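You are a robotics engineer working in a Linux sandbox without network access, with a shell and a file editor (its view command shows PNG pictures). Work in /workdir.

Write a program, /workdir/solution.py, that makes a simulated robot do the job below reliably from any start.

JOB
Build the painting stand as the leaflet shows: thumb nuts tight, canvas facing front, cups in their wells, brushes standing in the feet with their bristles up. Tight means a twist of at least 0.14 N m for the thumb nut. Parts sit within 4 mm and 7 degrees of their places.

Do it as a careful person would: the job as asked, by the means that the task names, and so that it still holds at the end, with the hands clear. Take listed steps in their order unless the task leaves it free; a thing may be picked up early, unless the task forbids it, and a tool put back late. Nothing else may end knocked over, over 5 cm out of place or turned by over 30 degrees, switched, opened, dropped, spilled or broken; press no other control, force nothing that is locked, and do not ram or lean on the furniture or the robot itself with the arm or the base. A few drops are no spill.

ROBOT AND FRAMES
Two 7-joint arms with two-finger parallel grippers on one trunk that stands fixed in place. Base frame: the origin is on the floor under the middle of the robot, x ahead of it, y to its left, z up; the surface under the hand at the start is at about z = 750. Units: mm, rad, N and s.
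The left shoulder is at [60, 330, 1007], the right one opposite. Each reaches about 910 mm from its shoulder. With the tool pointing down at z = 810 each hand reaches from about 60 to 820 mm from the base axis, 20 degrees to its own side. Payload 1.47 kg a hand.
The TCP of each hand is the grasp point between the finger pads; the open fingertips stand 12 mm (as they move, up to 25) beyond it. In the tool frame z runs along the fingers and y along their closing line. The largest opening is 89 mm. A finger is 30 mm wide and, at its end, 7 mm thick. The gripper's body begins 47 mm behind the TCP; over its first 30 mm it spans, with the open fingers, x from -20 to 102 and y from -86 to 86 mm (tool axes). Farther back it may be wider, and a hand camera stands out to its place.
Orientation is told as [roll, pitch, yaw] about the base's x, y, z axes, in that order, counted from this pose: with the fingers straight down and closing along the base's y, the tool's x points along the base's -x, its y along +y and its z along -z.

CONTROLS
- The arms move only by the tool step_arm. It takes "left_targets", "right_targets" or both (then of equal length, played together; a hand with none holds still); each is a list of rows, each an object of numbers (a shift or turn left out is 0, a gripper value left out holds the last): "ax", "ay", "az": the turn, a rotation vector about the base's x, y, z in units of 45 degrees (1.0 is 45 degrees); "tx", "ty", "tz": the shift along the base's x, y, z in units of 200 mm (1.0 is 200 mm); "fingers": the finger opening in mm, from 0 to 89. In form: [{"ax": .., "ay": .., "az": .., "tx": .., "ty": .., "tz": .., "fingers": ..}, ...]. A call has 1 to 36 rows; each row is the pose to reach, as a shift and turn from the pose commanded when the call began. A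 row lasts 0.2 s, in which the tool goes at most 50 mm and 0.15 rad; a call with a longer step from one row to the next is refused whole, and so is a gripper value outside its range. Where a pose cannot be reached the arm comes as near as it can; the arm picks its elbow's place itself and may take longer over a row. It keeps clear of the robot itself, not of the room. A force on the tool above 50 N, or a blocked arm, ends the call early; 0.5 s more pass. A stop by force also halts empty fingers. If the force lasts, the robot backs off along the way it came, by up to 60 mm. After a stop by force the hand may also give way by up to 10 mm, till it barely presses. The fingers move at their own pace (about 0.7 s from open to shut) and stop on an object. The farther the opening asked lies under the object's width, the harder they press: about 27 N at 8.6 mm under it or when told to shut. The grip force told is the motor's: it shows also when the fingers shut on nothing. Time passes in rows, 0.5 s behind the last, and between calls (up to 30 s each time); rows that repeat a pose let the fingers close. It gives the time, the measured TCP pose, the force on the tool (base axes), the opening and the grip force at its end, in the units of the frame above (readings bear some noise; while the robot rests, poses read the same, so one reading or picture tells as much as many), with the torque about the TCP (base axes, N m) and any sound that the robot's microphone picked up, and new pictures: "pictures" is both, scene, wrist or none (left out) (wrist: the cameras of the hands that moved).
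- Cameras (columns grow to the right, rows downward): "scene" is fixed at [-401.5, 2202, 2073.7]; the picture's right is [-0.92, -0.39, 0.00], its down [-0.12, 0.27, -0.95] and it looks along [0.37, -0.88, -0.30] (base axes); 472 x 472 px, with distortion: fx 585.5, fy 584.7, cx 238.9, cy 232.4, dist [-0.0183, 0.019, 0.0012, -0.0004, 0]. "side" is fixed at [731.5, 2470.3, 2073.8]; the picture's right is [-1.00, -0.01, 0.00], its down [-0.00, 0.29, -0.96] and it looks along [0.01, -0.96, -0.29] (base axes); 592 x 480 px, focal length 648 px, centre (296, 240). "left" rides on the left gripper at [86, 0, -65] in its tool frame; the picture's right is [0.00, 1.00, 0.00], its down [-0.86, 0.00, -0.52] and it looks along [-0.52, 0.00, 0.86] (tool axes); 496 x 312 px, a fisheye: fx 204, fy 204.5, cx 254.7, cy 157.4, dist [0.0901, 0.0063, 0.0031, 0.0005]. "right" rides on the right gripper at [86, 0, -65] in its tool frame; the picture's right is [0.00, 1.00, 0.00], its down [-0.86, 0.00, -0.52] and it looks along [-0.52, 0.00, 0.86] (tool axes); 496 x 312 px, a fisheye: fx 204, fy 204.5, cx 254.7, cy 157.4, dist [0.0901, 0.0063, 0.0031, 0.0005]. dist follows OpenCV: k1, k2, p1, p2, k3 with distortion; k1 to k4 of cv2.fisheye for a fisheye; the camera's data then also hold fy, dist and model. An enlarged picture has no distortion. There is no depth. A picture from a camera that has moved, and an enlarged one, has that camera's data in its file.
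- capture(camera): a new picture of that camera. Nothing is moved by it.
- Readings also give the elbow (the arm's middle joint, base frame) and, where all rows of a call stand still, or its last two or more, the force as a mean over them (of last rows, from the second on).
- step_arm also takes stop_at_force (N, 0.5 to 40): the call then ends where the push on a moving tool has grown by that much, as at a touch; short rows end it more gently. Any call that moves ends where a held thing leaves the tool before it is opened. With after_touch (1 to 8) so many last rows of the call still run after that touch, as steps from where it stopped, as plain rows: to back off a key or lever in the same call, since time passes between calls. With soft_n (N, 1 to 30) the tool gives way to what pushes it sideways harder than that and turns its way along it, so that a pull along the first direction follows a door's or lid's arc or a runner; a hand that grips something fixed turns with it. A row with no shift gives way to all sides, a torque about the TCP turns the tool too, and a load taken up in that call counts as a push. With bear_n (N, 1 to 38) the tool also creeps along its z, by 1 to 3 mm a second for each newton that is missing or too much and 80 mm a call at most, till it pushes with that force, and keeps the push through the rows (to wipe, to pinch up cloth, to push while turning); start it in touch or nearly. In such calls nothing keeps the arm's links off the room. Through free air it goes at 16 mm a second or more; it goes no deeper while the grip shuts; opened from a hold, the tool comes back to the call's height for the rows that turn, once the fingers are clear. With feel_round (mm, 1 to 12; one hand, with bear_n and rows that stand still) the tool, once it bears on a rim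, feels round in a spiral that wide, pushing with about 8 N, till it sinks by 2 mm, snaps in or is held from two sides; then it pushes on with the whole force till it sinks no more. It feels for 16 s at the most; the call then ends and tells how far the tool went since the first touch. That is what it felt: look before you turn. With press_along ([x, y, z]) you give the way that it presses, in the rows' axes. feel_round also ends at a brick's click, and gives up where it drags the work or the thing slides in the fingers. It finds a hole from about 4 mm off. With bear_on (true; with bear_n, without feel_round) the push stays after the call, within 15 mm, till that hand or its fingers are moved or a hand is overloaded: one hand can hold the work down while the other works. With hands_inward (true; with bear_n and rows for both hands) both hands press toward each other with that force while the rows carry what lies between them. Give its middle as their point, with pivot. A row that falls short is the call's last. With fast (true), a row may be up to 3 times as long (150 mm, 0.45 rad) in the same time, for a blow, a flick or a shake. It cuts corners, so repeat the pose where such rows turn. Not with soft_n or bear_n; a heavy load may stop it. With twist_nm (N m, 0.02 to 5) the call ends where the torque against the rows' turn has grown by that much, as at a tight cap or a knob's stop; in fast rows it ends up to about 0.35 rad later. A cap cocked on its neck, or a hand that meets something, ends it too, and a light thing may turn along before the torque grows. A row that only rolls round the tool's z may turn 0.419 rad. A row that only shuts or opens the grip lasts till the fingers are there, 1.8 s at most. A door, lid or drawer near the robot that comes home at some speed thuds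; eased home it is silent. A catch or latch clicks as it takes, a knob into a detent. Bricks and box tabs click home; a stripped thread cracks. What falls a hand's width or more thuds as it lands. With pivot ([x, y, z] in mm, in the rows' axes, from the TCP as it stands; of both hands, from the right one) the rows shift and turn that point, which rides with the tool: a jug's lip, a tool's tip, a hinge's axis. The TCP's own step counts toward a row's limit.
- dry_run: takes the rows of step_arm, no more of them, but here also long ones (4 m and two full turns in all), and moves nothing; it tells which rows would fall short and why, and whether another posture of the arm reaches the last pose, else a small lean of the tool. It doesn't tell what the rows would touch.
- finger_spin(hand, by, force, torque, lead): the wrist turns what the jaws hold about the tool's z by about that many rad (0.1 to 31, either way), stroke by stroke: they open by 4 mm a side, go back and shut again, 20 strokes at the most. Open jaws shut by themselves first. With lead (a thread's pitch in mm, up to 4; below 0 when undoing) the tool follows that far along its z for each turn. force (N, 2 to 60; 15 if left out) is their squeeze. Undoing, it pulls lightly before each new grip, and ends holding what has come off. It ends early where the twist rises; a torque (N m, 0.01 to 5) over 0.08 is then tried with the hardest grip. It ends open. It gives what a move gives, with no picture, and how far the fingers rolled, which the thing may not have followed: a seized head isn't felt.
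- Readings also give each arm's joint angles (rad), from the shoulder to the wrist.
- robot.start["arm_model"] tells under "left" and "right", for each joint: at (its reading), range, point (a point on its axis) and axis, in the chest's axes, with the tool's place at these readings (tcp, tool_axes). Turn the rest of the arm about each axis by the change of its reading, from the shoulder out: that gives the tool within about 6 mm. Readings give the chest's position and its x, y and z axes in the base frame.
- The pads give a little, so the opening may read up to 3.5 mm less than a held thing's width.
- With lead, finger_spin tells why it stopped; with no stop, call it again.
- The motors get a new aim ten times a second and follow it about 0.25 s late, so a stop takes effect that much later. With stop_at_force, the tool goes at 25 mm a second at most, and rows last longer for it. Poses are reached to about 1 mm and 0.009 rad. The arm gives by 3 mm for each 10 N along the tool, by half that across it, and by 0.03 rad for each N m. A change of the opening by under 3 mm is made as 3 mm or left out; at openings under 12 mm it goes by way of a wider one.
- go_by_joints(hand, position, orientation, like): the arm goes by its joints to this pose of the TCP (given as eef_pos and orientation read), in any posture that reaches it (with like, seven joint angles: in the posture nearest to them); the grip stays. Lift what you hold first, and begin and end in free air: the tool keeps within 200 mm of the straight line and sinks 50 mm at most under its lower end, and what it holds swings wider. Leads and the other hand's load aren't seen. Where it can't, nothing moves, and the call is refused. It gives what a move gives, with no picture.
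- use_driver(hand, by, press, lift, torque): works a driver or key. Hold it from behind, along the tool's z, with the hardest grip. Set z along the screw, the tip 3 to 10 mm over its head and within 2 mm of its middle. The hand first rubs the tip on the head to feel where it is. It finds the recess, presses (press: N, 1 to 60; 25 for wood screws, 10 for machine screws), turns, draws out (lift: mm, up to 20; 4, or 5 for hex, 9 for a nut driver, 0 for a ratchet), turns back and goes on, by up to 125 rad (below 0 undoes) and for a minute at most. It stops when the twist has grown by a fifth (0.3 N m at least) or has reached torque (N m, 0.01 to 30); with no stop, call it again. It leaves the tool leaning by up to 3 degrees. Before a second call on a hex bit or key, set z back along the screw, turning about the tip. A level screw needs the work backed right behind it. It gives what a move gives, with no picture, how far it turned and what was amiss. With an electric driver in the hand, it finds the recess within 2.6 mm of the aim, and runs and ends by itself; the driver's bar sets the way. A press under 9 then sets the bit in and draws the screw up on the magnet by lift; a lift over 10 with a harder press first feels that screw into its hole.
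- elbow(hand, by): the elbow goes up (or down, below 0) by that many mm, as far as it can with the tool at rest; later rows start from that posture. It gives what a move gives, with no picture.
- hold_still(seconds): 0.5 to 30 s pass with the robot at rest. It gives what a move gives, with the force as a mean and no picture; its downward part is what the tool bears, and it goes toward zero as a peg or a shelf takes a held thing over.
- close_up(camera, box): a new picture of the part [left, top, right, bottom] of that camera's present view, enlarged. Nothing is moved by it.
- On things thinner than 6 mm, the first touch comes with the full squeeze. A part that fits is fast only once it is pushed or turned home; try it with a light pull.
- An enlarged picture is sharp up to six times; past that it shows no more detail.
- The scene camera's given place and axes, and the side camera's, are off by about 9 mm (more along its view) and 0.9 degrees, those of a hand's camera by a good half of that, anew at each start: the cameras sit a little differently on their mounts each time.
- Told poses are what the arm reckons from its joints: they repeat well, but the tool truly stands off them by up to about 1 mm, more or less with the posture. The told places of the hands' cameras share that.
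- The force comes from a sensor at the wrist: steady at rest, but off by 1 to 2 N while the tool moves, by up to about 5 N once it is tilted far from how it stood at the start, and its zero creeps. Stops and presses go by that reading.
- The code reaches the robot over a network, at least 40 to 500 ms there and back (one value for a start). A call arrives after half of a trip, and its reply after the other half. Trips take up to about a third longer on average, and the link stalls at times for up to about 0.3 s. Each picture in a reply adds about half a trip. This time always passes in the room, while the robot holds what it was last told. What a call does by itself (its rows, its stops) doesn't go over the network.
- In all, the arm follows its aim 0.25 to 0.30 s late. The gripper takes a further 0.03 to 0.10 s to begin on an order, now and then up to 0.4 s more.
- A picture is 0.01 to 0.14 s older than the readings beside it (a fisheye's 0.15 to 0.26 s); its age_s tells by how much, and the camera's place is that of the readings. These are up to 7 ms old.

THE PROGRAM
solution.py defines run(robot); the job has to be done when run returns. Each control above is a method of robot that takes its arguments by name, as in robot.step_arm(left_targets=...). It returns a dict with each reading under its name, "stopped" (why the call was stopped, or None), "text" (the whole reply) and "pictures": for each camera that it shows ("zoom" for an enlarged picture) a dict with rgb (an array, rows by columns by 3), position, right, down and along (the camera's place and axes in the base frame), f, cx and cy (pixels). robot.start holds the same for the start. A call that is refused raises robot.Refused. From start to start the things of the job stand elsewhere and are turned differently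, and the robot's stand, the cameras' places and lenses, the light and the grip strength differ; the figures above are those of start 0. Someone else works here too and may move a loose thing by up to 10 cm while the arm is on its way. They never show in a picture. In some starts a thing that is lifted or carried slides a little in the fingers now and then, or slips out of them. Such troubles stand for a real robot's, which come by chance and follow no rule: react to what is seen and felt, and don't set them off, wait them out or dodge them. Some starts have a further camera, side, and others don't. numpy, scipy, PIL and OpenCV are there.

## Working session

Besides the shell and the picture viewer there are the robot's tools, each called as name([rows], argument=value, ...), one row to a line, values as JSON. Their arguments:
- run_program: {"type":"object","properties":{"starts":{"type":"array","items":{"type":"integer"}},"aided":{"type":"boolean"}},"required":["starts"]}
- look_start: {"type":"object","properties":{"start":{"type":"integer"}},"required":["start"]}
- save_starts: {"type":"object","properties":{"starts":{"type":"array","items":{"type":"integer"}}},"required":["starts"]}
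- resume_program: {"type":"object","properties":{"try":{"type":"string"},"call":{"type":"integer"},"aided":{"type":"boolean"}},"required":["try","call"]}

Start 0 reads:
clock: 0.0
left_eef_pos: [427.4, 177.5, 1056.3]
left_orientation: [0.002, 0.002, -0.002]
left_wrist_force: [0.0, 0.0, 0.0]
left_ft_torque: [0.0, 0.0, 0.0]
left_width: 88.7
left_grip_force: 0.1
left_joint angles: [0.686, -0.284, -0.253, 2.068, -0.073, 1.353, -2.684]
left_elbow: [42.0, 361.1, 1302.0]
right_eef_pos: [401.1, -231.7, 1080.1]
right_orientation: [0.0, 0.0, -0.002]
right_wrist_force: [0.0, 0.0, 0.0]
right_ft_torque: [0.0, 0.0, 0.0]
right_width: 88.7
right_grip_force: 0.0
right_joint angles: [1.349, -0.653, -0.756, 2.1, -0.431, 1.552, -2.426]
right_elbow: [62.1, -482.0, 1263.0]
chest position: [0.1, -0.1, 1007.0]
chest axes: [[1.0, -0.0004, 0.0], [0.0004, 1.0, 0.0], [0.0, 0.0, 1.0]]
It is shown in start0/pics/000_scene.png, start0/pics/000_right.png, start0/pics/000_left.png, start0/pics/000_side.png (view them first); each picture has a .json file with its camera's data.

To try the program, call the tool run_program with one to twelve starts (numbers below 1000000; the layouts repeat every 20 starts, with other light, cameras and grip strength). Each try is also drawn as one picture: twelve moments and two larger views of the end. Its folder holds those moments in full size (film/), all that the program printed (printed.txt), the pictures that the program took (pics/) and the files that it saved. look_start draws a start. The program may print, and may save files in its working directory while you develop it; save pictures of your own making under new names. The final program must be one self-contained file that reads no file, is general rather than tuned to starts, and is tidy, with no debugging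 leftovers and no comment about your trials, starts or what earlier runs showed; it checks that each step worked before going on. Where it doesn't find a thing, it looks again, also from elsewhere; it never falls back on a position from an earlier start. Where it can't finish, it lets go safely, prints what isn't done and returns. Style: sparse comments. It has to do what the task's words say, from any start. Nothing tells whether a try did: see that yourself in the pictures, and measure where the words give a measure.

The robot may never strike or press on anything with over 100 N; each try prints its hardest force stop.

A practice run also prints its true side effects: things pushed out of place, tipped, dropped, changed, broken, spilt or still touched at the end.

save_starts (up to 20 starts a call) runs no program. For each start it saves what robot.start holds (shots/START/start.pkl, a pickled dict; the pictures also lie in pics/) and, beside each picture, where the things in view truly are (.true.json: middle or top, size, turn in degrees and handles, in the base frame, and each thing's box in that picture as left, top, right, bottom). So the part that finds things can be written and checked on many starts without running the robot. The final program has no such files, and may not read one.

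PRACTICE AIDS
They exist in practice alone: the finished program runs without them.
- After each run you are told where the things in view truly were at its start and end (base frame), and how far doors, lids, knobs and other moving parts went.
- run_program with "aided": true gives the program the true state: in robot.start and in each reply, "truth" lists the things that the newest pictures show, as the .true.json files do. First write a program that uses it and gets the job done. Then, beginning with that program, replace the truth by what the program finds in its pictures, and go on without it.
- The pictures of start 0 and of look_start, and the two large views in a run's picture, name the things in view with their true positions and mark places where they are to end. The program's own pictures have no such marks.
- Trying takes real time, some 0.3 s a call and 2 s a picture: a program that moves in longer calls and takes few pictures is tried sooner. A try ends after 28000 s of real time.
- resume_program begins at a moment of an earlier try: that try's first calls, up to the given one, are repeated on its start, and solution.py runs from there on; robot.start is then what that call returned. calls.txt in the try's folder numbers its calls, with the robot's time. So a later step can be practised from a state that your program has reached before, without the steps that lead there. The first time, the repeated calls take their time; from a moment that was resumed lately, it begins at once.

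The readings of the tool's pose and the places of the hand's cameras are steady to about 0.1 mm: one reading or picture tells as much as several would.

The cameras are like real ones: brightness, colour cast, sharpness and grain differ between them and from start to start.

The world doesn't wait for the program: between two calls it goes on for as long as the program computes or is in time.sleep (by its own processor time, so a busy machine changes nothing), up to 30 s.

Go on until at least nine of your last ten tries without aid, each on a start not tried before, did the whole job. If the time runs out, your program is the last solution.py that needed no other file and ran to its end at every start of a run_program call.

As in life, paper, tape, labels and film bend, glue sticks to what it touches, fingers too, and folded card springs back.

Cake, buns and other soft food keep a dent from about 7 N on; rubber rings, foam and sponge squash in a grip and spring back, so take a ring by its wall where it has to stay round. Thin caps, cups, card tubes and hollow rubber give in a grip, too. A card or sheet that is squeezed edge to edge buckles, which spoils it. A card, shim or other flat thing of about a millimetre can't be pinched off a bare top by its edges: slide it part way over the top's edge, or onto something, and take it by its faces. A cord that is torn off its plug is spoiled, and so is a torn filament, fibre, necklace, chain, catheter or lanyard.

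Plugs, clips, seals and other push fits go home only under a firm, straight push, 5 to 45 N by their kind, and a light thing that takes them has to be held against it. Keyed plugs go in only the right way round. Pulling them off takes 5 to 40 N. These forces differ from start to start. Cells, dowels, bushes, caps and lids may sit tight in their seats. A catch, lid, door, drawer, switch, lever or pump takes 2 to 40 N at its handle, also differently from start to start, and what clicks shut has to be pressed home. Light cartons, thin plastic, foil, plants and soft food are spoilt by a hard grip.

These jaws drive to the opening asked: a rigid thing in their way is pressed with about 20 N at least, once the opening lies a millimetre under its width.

```bash
cd /workdir; ls -laR . | head -50; nproc; free -g; python3 -c "import cv2, scipy, numpy; print(cv2.__version__, scipy.__version__, numpy.__version__)"; python3 --version
```

```text
.:
total 16
drwxr-xr-x  4 agent agent 4096 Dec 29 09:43 .
drwxr-xr-x 22 root  root  4096 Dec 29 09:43 ..
drwxr-xr-x  2 agent agent 4096 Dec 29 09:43 pics
drwxr-xr-x  3 agent agent 4096 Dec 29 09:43 start0

./pics:
total 8
drwxr-xr-x 2 agent agent 4096 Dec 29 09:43 .
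drwxr-xr-x 4 agent agent 4096 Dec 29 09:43 ..

./start0:
total 12
drwxr-xr-x 3 agent agent 4096 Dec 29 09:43 .
drwxr-xr-x 4 agent agent 4096 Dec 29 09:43 ..
drwxr-xr-x 2 agent agent 4096 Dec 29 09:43 pics

./start0/pics:
total 1260
drwxr-xr-x 2 agent agent   4096 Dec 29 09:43 .
drwxr-xr-x 3 agent agent   4096 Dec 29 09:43 ..
-rw-r--r-- 1 agent agent    264 Jan  1  1970 000_left.json
-rw-r--r-- 1 agent agent 240356 Jan  1  1970 000_left.png
-rw-r--r-- 1 agent agent    271 Jan  1  1970 000_right.json
-rw-r--r-- 1 agent agent 240089 Jan  1  1970 000_right.png
-rw-r--r-- 1 agent agent    275 Jan  1  1970 000_scene.json
-rw-r--r-- 1 agent agent 317489 Jan  1  1970 000_scene.png
-rw-r--r-- 1 agent agent    195 Jan  1  1970 000_side.json
-rw-r--r-- 1 agent agent 461879 Jan  1  1970 000_side.png
2
               total        used        free      shared  buff/cache   available
Mem:               3           0           3           0           0           3
Swap:              0           0           0
4.12.0 1.16.1 2.3.5
Python 3.13.15
```

View /workdir/start0/pics/000_scene.png

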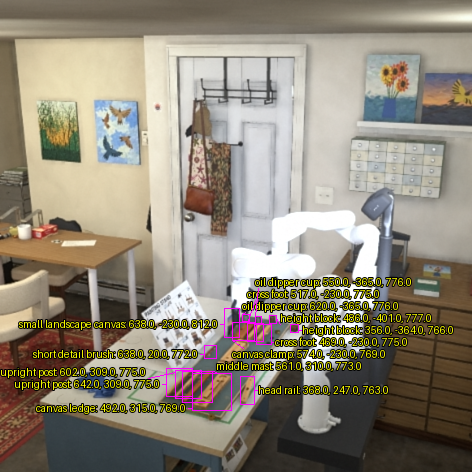

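View /workdir/start0/pics/000_right.png

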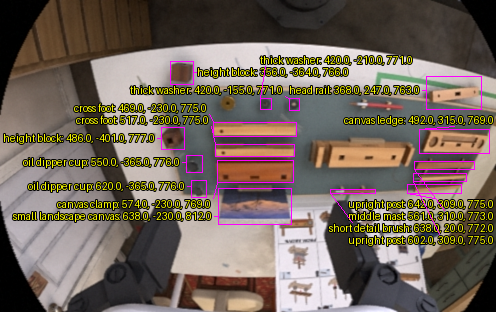

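View /workdir/start0/pics/000_left.png

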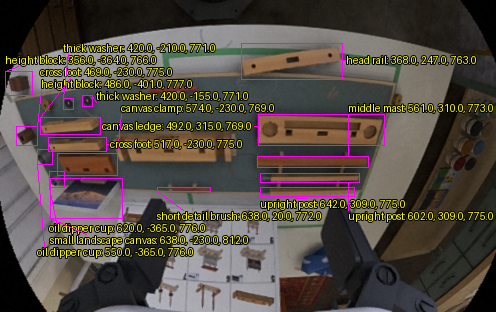

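View /workdir/start0/pics/000_side.png

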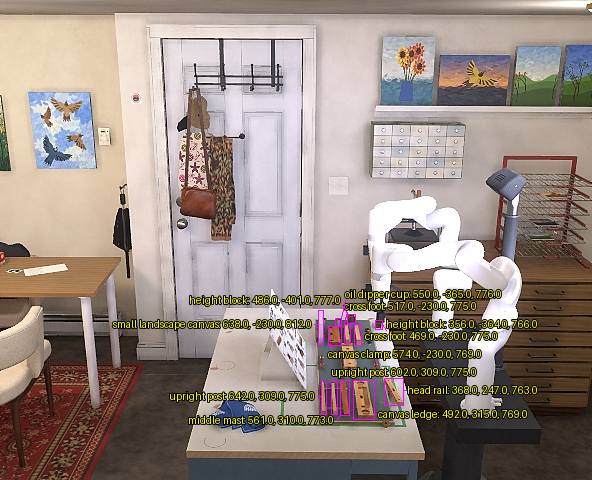

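save_starts(starts=[0,1,2,3,4,5,6,7,8,9,10,11,12,13,14,15,16,17,18,19])

```text
shots/0: start.pkl, pics/000_scene.true.json, pics/000_right.true.json, pics/000_left.true.json, pics/000_side.true.json
shots/1: start.pkl, pics/000_scene.true.json, pics/000_right.true.json, pics/000_left.true.json, pics/000_side.true.json
shots/2: start.pkl, pics/000_scene.true.json, pics/000_right.true.json, pics/000_left.true.json, pics/000_side.true.json
shots/3: start.pkl, pics/000_scene.true.json, pics/000_right.true.json, pics/000_left.true.json, pics/000_side.true.json
shots/4: start.pkl, pics/000_scene.true.json, pics/000_right.true.json, pics/000_left.true.json, pics/000_side.true.json
shots/5: start.pkl, pics/000_scene.true.json, pics/000_right.true.json, pics/000_left.true.json, pics/000_side.true.json
shots/6: start.pkl, pics/000_scene.true.json, pics/000_right.true.json, pics/000_left.true.json, pics/000_side.true.json
shots/7: start.pkl, pics/000_scene.true.json, pics/000_right.true.json, pics/000_left.true.json, pics/000_side.true.json
shots/8: start.pkl, pics/000_scene.true.json, pics/000_right.true.json, pics/000_left.true.json, pics/000_side.true.json
shots/9: start.pkl, pics/000_scene.true.json, pics/000_right.true.json, pics/000_left.true.json, pics/000_side.true.json
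shots/10: start.pkl, pics/000_scene.true.json, pics/000_right.true.json, pics/000_left.true.json, pics/000_side.true.json
shots/11: start.pkl, pics/000_scene.true.json, pics/000_right.true.json, pics/000_left.true.json, pics/000_side.true.json
shots/12: start.pkl, pics/000_scene.true.json, pics/000_right.true.json, pics/000_left.true.json, pics/000_side.true.json
shots/13: start.pkl, pics/000_scene.true.json, pics/000_right.true.json, pics/000_left.true.json, pics/000_side.true.json
shots/14: start.pkl, pics/000_scene.true.json, pics/000_right.true.json, pics/000_left.true.json, pics/000_side.true.json
shots/15: start.pkl, pics/000_scene.true.json, pics/000_right.true.json, pics/000_left.true.json, pics/000_side.true.json
shots/16: start.pkl, pics/000_scene.true.json, pics/000_right.true.json, pics/000_left.true.json, pics/000_side.true.json
shots/17: start.pkl, pics/000_scene.true.json, pics/000_right.true.json, pics/000_left.true.json
shots/18: start.pkl, pics/000_scene.true.json, pics/000_right.true.json, pics/000_left.true.json, pics/000_side.true.json
shots/19: start.pkl, pics/000_scene.true.json, pics/000_right.true.json, pics/000_left.true.json, pics/000_side.true.json
```

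```bash
cd /workdir; cat start0/pics/*.json; ls -R shots | head -40
```

```text
{"position": [341.2, 176.9, 1120.9], "right": [0.002, 1.0, 0.0012], "down": [0.8563, -0.0023, 0.5165], "along": [0.5165, 0.0, -0.8563], "f": 204.0, "cx": 254.7, "cy": 157.4, "fy": 204.5, "dist": [0.0901, 0.0063, 0.0031, 0.0005], "model": "fisheye", "age_s": 0.244}{"position": [314.2, -231.6, 1144.5], "right": [0.0014, 1.0, -0.0006], "down": [0.8557, -0.0008, 0.5175], "along": [0.5175, -0.0012, -0.8557], "f": 204.0, "cx": 254.7, "cy": 157.4, "fy": 204.5, "dist": [0.0901, 0.0063, 0.0031, 0.0005], "model": "fisheye", "age_s": 0.237}{"position": [-401.5, 2202.0, 2073.7], "right": [-0.9199, -0.3922, 0.0], "down": [-0.117, 0.2744, -0.9545], "along": [0.3744, -0.878, -0.2983], "f": 585.5, "cx": 238.9, "cy": 232.4, "fy": 584.7, "dist": [-0.0183, 0.019, 0.0012, -0.0004, 0], "model": "radial", "age_s": 0.027}{"position": [731.5, 2470.3, 2073.8], "right": [-1.0, -0.0081, 0.0], "down": [-0.0023, 0.2882, -0.9576], "along": [0.0077, -0.9575, -0.2882], "f": 648.1, "cx": 296.0, "cy": 240.0, "age_s": 0.036}shots:
0
1
10
11
12
13
14
15
16
17
18
19
2
3
4
5
6
7
8
9

shots/0:
pics
start.pkl

shots/0/pics:
000_left.json
000_left.png
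000_left.true.json
000_right.json
000_right.png
000_right.true.json
000_scene.json
000_scene.png
000_scene.true.json
000_side.json
000_side.png
000_side.true.json
```

```bash
cd /workdir; for c in left right scene side; do echo == $c; cat shots/0/pics/000_$c.true.json; echo; done; python3 -c "
import pickle
s=pickle.load(open('shots/0/start.pkl','rb'))
for k,v in s.items():
    if k!='pictures': print(k,':',v)
for k,v in s['pictures'].items(): print(k,{a:(b if a!='rgb' else b.shape) for a,b in v.items()})
"
```

```text
== left
{"time_s": 0.0, "things": [{"name": "upright post", "centre": [642.0, 309.0, 775.0], "size": [12.0, 12.0, 222.0], "yaw": -99.0, "tilt": 90, "foot_top_z": [769.0, 781.0], "box": [260, 187, 354, 196]}, {"name": "canvas ledge", "centre": [492.0, 315.0, 769.0], "size": [248.0, 55.0, 14.0], "yaw": -90.0, "tilt": 0, "foot_top_z": [762.0, 776.0], "box": [258, 114, 384, 145]}, {"name": "canvas clamp", "centre": [574.0, -230.0, 769.0], "size": [168.0, 49.0, 14.0], "yaw": -90.0, "tilt": 0, "foot_top_z": [762.0, 776.0], "box": [57, 153, 117, 175]}, {"name": "head rail", "centre": [368.0, 247.0, 763.0], "size": [168.0, 24.0, 12.0], "yaw": 100.0, "tilt": 14, "foot_top_z": [750.0, 775.0], "box": [241, 43, 342, 79]}, {"name": "oil dipper cup", "centre": [620.0, -365.0, 776.0], "size": [30.0, 30.0, 28.0], "yaw": -90.0, "tilt": 0, "foot_top_z": [762.0, 790.0], "box": [49, 171, 64, 187]}, {"name": "middle mast", "centre": [561.0, 310.0, 773.0], "size": [20.0, 8.0, 240.0], "yaw": 0.0, "tilt": 90, "foot_top_z": [769.0, 777.0], "box": [257, 156, 368, 167]}, {"name": "cross foot", "centre": [517.0, -230.0, 775.0], "size": [18.0, 160.0, 26.0], "yaw": 0.0, "tilt": 0, "foot_top_z": [762.0, 788.0], "box": [48, 137, 106, 151]}, {"name": "height block", "centre": [486.0, -401.0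, 777.0], "size": [32.0, 32.0, 30.0], "yaw": 12.0, "tilt": 0, "foot_top_z": [762.0, 792.0], "box": [16, 126, 37, 145]}, {"name": "short detail brush", "centre": [638.0, 20.0, 772.0], "size": [7.0, 7.0, 130.0], "yaw": 180.0, "tilt": 90, "foot_top_z": [768.0, 777.0], "box": [157, 187, 210, 191]}, {"name": "thick washer", "centre": [420.0, -155.0, 771.0], "size": [20.0, 20.0, 4.0], "yaw": -90.0, "tilt": 0, "foot_top_z": [769.0, 773.0], "box": [82, 95, 92, 106]}, {"name": "cross foot", "centre": [469.0, -230.0, 775.0], "size": [18.0, 160.0, 26.0], "yaw": 0.0, "tilt": 0, "foot_top_z": [762.0, 788.0], "box": [40, 117, 100, 134]}, {"name": "upright post", "centre": [602.0, 309.0, 775.0], "size": [12.0, 12.0, 222.0], "yaw": -99.0, "tilt": 90, "foot_top_z": [769.0, 781.0], "box": [260, 173, 359, 182]}, {"name": "height block", "centre": [356.0, -364.0, 766.0], "size": [32.0, 32.0, 30.0], "yaw": -101.0, "tilt": 90, "foot_top_z": [750.0, 782.0], "box": [5, 71, 32, 95]}, {"name": "thick washer", "centre": [420.0, -210.0, 771.0], "size": [20.0, 20.0, 4.0], "yaw": -90.0, "tilt": 0, "foot_top_z": [769.0, 773.0], "box": [63, 98, 73, 109]}, {"name": "small landscape canvas", "centre": [638.0, -230.0, 812.0], "size": [150.0, 16.0, 100.0], "yaw": -90.0, "tilt": 0, "foot_top_z": [762.0, 862.0], "box": [50, 178, 122, 218]}, {"name": "oil dipper cup", "centre": [550.0, -365.0, 776.0], "size": [30.0, 30.0, 28.0], "yaw": -90.0, "tilt": 0, "foot_top_z": [762.0, 790.0], "box": [37, 149, 52, 164]}]}
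== right
{"time_s": 0.0, "things": [{"name": "upright post", "centre": [642.0, 309.0, 775.0], "size": [12.0, 12.0, 222.0], "yaw": -99.0, "tilt": 90, "foot_top_z": [769.0, 781.0], "box": [407, 184, 461, 193]}, {"name": "canvas ledge", "centre": [492.0, 315.0, 769.0], "size": [248.0, 55.0, 14.0], "yaw": -90.0, "tilt": 0, "foot_top_z": [762.0, 776.0], "box": [419, 129, 489, 153]}, {"name": "canvas clamp", "centre": [574.0, -230.0, 769.0], "size": [168.0, 49.0, 14.0], "yaw": -90.0, "tilt": 0, "foot_top_z": [762.0, 776.0], "box": [217, 160, 293, 182]}, {"name": "head rail", "centre": [368.0, 247.0, 763.0], "size": [168.0, 24.0, 12.0], "yaw": 100.0, "tilt": 14, "foot_top_z": [750.0, 775.0], "box": [426, 76, 481, 109]}, {"name": "oil dipper cup", "centre": [620.0, -365.0, 776.0], "size": [30.0, 30.0, 28.0], "yaw": -90.0, "tilt": 0, "foot_top_z": [762.0, 790.0], "box": [191, 180, 206, 197]}, {"name": "middle mast", "centre": [561.0, 310.0, 773.0], "size": [20.0, 8.0, 240.0], "yaw": 0.0, "tilt": 90, "foot_top_z": [769.0, 777.0], "box": [414, 161, 474, 169]}, {"name": "cross foot", "centre": [517.0, -230.0, 775.0], "size": [18.0, 160.0, 26.0], "yaw": 0.0, "tilt": 0, "foot_top_z": [762.0, 788.0], "box": [215, 144, 294, 156]}, {"name": "height block", "centre": [486.0, -401.0, 777.0], "size": [32.0, 32.0, 30.0], "yaw": 12.0, "tilt": 0, "foot_top_z": [762.0, 792.0], "box": [161, 127, 184, 149]}, {"name": "short detail brush", "centre": [638.0, 20.0, 772.0], "size": [7.0, 7.0, 130.0], "yaw": 180.0, "tilt": 90, "foot_top_z": [768.0, 777.0], "box": [330, 189, 375, 193]}, {"name": "thick washer", "centre": [420.0, -155.0, 771.0], "size": [20.0, 20.0, 4.0], "yaw": -90.0, "tilt": 0, "foot_top_z": [769.0, 773.0], "box": [289, 98, 299, 110]}, {"name": "cross foot", "centre": [469.0, -230.0,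 775.0], "size": [18.0, 160.0, 26.0], "yaw": 0.0, "tilt": 0, "foot_top_z": [762.0, 788.0], "box": [213, 122, 296, 136]}, {"name": "upright post", "centre": [602.0, 309.0, 775.0], "size": [12.0, 12.0, 222.0], "yaw": -99.0, "tilt": 90, "foot_top_z": [769.0, 781.0], "box": [413, 173, 466, 181]}, {"name": "height block", "centre": [356.0, -364.0, 766.0], "size": [32.0, 32.0, 30.0], "yaw": -101.0, "tilt": 90, "foot_top_z": [750.0, 782.0], "box": [170, 61, 193, 84]}, {"name": "thick washer", "centre": [420.0, -210.0, 771.0], "size": [20.0, 20.0, 4.0], "yaw": -90.0, "tilt": 0, "foot_top_z": [769.0, 773.0], "box": [260, 98, 271, 109]}, {"name": "small landscape canvas", "centre": [638.0, -230.0, 812.0], "size": [150.0, 16.0, 100.0], "yaw": -90.0, "tilt": 0, "foot_top_z": [762.0, 862.0], "box": [218, 188, 291, 224]}, {"name": "oil dipper cup", "centre": [550.0, -365.0, 776.0], "size": [30.0, 30.0, 28.0], "yaw": -90.0, "tilt": 0, "foot_top_z": [762.0, 790.0], "box": [186, 155, 202, 172]}]}
== scene
{"time_s": 0.0, "things": [{"name": "upright post", "centre": [642.0, 309.0, 775.0], "size": [12.0, 12.0, 222.0], "yaw": -99.0, "tilt": 90, "foot_top_z": [769.0, 781.0], "box": [166, 368, 192, 396]}, {"name": "canvas ledge", "centre": [492.0, 315.0, 769.0], "size": [248.0, 55.0, 14.0], "yaw": -90.0, "tilt": 0, "foot_top_z": [762.0, 776.0], "box": [192, 373, 231, 410]}, {"name": "canvas clamp", "centre": [574.0, -230.0, 769.0], "size": [168.0, 49.0, 14.0], "yaw": -90.0, "tilt": 0, "foot_top_z": [762.0, 776.0], "box": [232, 322, 254, 340]}, {"name": "head rail", "centre": [368.0, 247.0, 763.0], "size": [168.0, 24.0, 12.0], "yaw": 100.0, "tilt": 14, "foot_top_z": [750.0, 775.0], "box": [240, 376, 254, 404]}, {"name": "oil dipper cup", "centre": [620.0, -365.0, 776.0], "size": [30.0, 30.0,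 28.0], "yaw": -90.0, "tilt": 0, "foot_top_z": [762.0, 790.0], "box": [242, 314, 249, 321]}, {"name": "middle mast", "centre": [561.0, 310.0, 773.0], "size": [20.0, 8.0, 240.0], "yaw": 0.0, "tilt": 90, "foot_top_z": [769.0, 777.0], "box": [182, 371, 212, 402]}, {"name": "cross foot", "centre": [517.0, -230.0, 775.0], "size": [18.0, 160.0, 26.0], "yaw": 0.0, "tilt": 0, "foot_top_z": [762.0, 788.0], "box": [247, 323, 263, 341]}, {"name": "height block", "centre": [486.0, -401.0, 777.0], "size": [32.0, 32.0, 30.0], "yaw": 12.0, "tilt": 0, "foot_top_z": [762.0, 792.0], "box": [269, 315, 276, 323]}, {"name": "short detail brush", "centre": [638.0, 20.0, 772.0], "size": [7.0, 7.0, 130.0], "yaw": 180.0, "tilt": 90, "foot_top_z": [768.0, 777.0], "box": [204, 345, 216, 358]}, {"name": "thick washer", "centre": [420.0, -155.0, 771.0], "size": [20.0, 20.0, 4.0], "yaw": -90.0, "tilt": 0, "foot_top_z": [769.0, 773.0]}, {"name": "cross foot", "centre": [469.0, -230.0, 775.0], "size": [18.0, 160.0, 26.0], "yaw": 0.0, "tilt": 0, "foot_top_z": [762.0, 788.0], "box": [256, 324, 271, 344]}, {"name": "upright post", "centre": [602.0, 309.0, 775.0], "size": [12.0, 12.0, 222.0], "yaw": -99.0, "tilt": 90, "foot_top_z": [769.0, 781.0], "box": [175, 370, 201, 398]}, {"name": "height block", "centre": [356.0, -364.0, 766.0], "size": [32.0, 32.0, 30.0], "yaw": -101.0, "tilt": 90, "foot_top_z": [750.0, 782.0], "box": [290, 324, 298, 332]}, {"name": "thick washer", "centre": [420.0, -210.0, 771.0], "size": [20.0, 20.0, 4.0], "yaw": -90.0, "tilt": 0, "foot_top_z": [769.0, 773.0]}, {"name": "small landscape canvas", "centre": [638.0, -230.0, 812.0], "size": [150.0, 16.0, 100.0], "yaw": -90.0, "tilt": 0, "foot_top_z": [762.0, 862.0], "box": [224, 308, 239, 337]}, {"name": "oil dipper cup", "centre": [550.0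, -365.0, 776.0], "size": [30.0, 30.0, 28.0], "yaw": -90.0, "tilt": 0, "foot_top_z": [762.0, 790.0], "box": [255, 316, 261, 324]}]}
== side
{"time_s": 0.0, "things": [{"name": "upright post", "centre": [642.0, 309.0, 775.0], "size": [12.0, 12.0, 222.0], "yaw": -99.0, "tilt": 90, "foot_top_z": [769.0, 781.0], "box": [321, 381, 326, 414]}, {"name": "canvas ledge", "centre": [492.0, 315.0, 769.0], "size": [248.0, 55.0, 14.0], "yaw": -90.0, "tilt": 0, "foot_top_z": [762.0, 776.0], "box": [353, 380, 374, 419]}, {"name": "canvas clamp", "centre": [574.0, -230.0, 769.0], "size": [168.0, 49.0, 14.0], "yaw": -90.0, "tilt": 0, "foot_top_z": [762.0, 776.0], "box": [328, 326, 341, 345]}, {"name": "head rail", "centre": [368.0, 247.0, 763.0], "size": [168.0, 24.0, 12.0], "yaw": 100.0, "tilt": 14, "foot_top_z": [750.0, 775.0], "box": [384, 378, 403, 405]}, {"name": "oil dipper cup", "centre": [620.0, -365.0, 776.0], "size": [30.0, 30.0, 28.0], "yaw": -90.0, "tilt": 0, "foot_top_z": [762.0, 790.0]}, {"name": "middle mast", "centre": [561.0, 310.0, 773.0], "size": [20.0, 8.0, 240.0], "yaw": 0.0, "tilt": 90, "foot_top_z": [769.0, 777.0], "box": [340, 380, 349, 415]}, {"name": "cross foot", "centre": [517.0, -230.0, 775.0], "size": [18.0, 160.0, 26.0], "yaw": 0.0, "tilt": 0, "foot_top_z": [762.0, 788.0], "box": [344, 324, 350, 343]}, {"name": "height block", "centre": [486.0, -401.0, 777.0], "size": [32.0, 32.0, 30.0], "yaw": 12.0, "tilt": 0, "foot_top_z": [762.0, 792.0], "box": [347, 314, 355, 323]}, {"name": "short detail brush", "centre": [638.0, 20.0, 772.0], "size": [7.0, 7.0, 130.0], "yaw": 180.0, "tilt": 90, "foot_top_z": [768.0, 777.0]}, {"name": "thick washer", "centre": [420.0, -155.0, 771.0], "size": [20.0, 20.0, 4.0], "yaw": -90.0, "tilt": 0, "foot_top_z": [769.0, 773.0]}, {"name":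 "cross foot", "centre": [469.0, -230.0, 775.0], "size": [18.0, 160.0, 26.0], "yaw": 0.0, "tilt": 0, "foot_top_z": [762.0, 788.0], "box": [354, 324, 361, 345]}, {"name": "upright post", "centre": [602.0, 309.0, 775.0], "size": [12.0, 12.0, 222.0], "yaw": -99.0, "tilt": 90, "foot_top_z": [769.0, 781.0], "box": [331, 381, 337, 414]}, {"name": "height block", "centre": [356.0, -364.0, 766.0], "size": [32.0, 32.0, 30.0], "yaw": -101.0, "tilt": 90, "foot_top_z": [750.0, 782.0], "box": [375, 320, 382, 329]}, {"name": "thick washer", "centre": [420.0, -210.0, 771.0], "size": [20.0, 20.0, 4.0], "yaw": -90.0, "tilt": 0, "foot_top_z": [769.0, 773.0]}, {"name": "small landscape canvas", "centre": [638.0, -230.0, 812.0], "size": [150.0, 16.0, 100.0], "yaw": -90.0, "tilt": 0, "foot_top_z": [762.0, 862.0], "box": [318, 310, 323, 344]}, {"name": "oil dipper cup", "centre": [550.0, -365.0, 776.0], "size": [30.0, 30.0, 28.0], "yaw": -90.0, "tilt": 0, "foot_top_z": [762.0, 790.0], "box": [335, 318, 341, 325]}]}
stopped : None
text : clock: 0.0
left_eef_pos: [427.4, 177.5, 1056.3]
left_orientation: [0.002, 0.002, -0.002]
left_wrist_force: [0.0, 0.0, 0.0]
left_ft_torque: [0.0, 0.0, 0.0]
left_width: 88.7
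left_grip_force: 0.1
left_joint angles: [0.686, -0.284, -0.253, 2.068, -0.073, 1.353, -2.684]
left_elbow: [42.0, 361.1, 1302.0]
right_eef_pos: [401.1, -231.7, 1080.1]
right_orientation: [0.0, 0.0, -0.002]
right_wrist_force: [0.0, 0.0, 0.0]
right_ft_torque: [0.0, 0.0, 0.0]
right_width: 88.7
right_grip_force: 0.0
right_joint angles: [1.349, -0.653, -0.756, 2.1, -0.431, 1.552, -2.426]
right_elbow: [62.1, -482.0, 1263.0]
chest position: [0.1, -0.1, 1007.0]
chest axes: [[1.0, -0.0004, 0.0], [0.0004, 1.0, 0.0], [0.0, 0.0, 1.0]]
clock : 0.0
left_eef_pos : [427.4, 177.5, 1056.3]
left_orientation : [0.002, 0.002, -0.002]
left_wrist_force : [0.0, 0.0, 0.0]
left_ft_torque : [0.0, 0.0, 0.0]
left_width : 88.7
left_grip_force : 0.1
left_joint angles : [0.686, -0.284, -0.253, 2.068, -0.073, 1.353, -2.684]
left_elbow : [42.0, 361.1, 1302.0]
right_eef_pos : [401.1, -231.7, 1080.1]
right_orientation : [0.0, 0.0, -0.002]
right_wrist_force : [0.0, 0.0, 0.0]
right_ft_torque : [0.0, 0.0, 0.0]
right_width : 88.7
right_grip_force : 0.0
right_joint angles : [1.349, -0.653, -0.756, 2.1, -0.431, 1.552, -2.426]
right_elbow : [62.1, -482.0, 1263.0]
chest position : [0.1, -0.1, 1007.0]
chest axes : [[1.0, -0.0004, 0.0], [0.0004, 1.0, 0.0], [0.0, 0.0, 1.0]]
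arm_model : {'left': {'at': [0.68626, -0.28519, -0.25325, 2.06822, -0.07295, 1.35246, -2.68501], 'range': [[-3.05433, 3.05433], [-2.02458, 2.05949], [-3.05433, 3.05433], [-0.05236, 3.15905], [-3.05433, 3.05433], [-1.65806, 3.10669], [-3.05433, 3.05433]], 'point': [[60.0, 330.0, 0.0], [60.0, 330.0, 0.0], [-3.8, 382.2, 281.2], [42.3, 361.5, 295.5], [359.6, 211.1, 296.1], [359.6, 211.1, 296.1], [427.6, 177.6, 198.9]], 'axis': [[0.0, 0.0, -1.0], [0.6336, 0.7737, 0.0], [0.2176, -0.1782, -0.9596], [0.4273, 0.9013, -0.0705], [-0.875, 0.4319, 0.2185], [0.4428, 0.8966, 0.0007], [0.0014, -0.0014, 1.0]], 'slides': [False, False, False, False, False, False, False], 'tcp': [427.4, 177.8, 49.1], 'tool_axes': [[-1.0, 0.0021, 0.0014], [0.0021, 1.0, 0.0014], [-0.0014, 0.0014, -1.0]]}, 'right': {'at': [1.34896, -0.6524, -0.75643, 2.09911, -0.4304, 1.55212, -2.42601], 'range': [[-3.05433, 3.05433], [-2.02458, 2.05949], [-3.05433, 3.05433], [-0.05236, 3.15905], [-3.05433, 3.05433], [-1.65806, 3.10669], [-3.05433, 3.05433]], 'point': [[60.0, -330.0, 0.0], [60.0, -330.0, 0.0], [20.9, -503.5, 232.8], [62.7, -481.9, 256.0], [343.6, -281.1, 319.9], [343.6, -281.1, 319.9], [401.0, -231.3, 222.9]], 'axis': [[0.0, 0.0, 1.0], [-0.9755, 0.22, 0.0], [-0.1336, -0.5923, 0.7946], [-0.5895, 0.692, 0.4167], [0.7554, 0.655, -0.0191], [-0.6551, 0.7555, -0.0005], [0.0001, -0.0006, -1.0]], 'slides': [False, False, False, False, False, False, False], 'tcp': [401.0, -231.4, 73.1], 'tool_axes': [[-1.0, 0.0013, -0.0001], [0.0013, 1.0, -0.0006], [0.0001, -0.0006, -1.0]]}}
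scene {'position': array([-401.5, 2202. , 2073.7]), 'right': array([-0.9199, -0.3922,  0.    ]), 'down': array([-0.117 ,  0.2744, -0.9545]), 'along': array([ 0.3744, -0.878 , -0.2983]), 'f': 585.5, 'cx': 238.9, 'cy': 232.4, 'fy': 584.7, 'dist': array([-0.0183,  0.019 ,  0.0012, -0.0004,  0.    ]), 'model': 'radial', 'age_s': 0.027, 'rgb': (472, 472, 3)}
right {'position': array([ 314.2, -231.6, 1144.5]), 'right': array([ 1.4e-03,  1.0e+00, -6.0e-04]), 'down': array([ 8.557e-01, -8.000e-04,  5.175e-01]), 'along': array([ 0.5175, -0.0012, -0.8557]), 'f': 204.0, 'cx': 254.7, 'cy': 157.4, 'fy': 204.5, 'dist': array([0.0901, 0.0063, 0.0031, 0.0005]), 'model': 'fisheye', 'age_s': 0.237, 'rgb': (312, 496, 3)}
left {'position': array([ 341.2,  176.9, 1120.9]), 'right': array([0.002 , 1.    , 0.0012]), 'down': array([ 0.8563, -0.0023,  0.5165]), 'along': array([ 0.5165,  0.    , -0.8563]), 'f': 204.0, 'cx': 254.7, 'cy': 157.4, 'fy': 204.5, 'dist': array([0.0901, 0.0063, 0.0031, 0.0005]), 'model': 'fisheye', 'age_s': 0.244, 'rgb': (312, 496, 3)}
side {'position': array([ 731.5, 2470.3, 2073.8]), 'right': array([-1.    , -0.0081,  0.    ]), 'down': array([-0.0023,  0.2882, -0.9576]), 'along': array([ 0.0077, -0.9575, -0.2882]), 'f': 648.1, 'cx': 296.0, 'cy': 240.0, 'age_s': 0.036, 'rgb': (480, 592, 3)}
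```

```bash
cd /workdir; mkdir -p v; python3 -c "
import pickle, numpy as np, cv2
from PIL import Image
ims=[]
for i in range(20):
    s=pickle.load(open(f'shots/{i}/start.pkl','rb'))
    ims.append(np.hstack([s['pictures']['right']['rgb'],s['pictures']['left']['rgb']]))
for k in range(4):
    Image.fromarray(cv2.resize(np.vstack(ims[k*5:k*5+5]),None,fx=1.3,fy=1.3,interpolation=cv2.INTER_CUBIC)).save(f'v/all{k}.png')
Image.fromarray(cv2.resize(np.vstack([ims[0][:,:496],ims[0][:,496:]]),None,fx=3,fy=3,interpolation=cv2.INTER_CUBIC)).save('v/s0.png')
"
```

```text
(no output)
```

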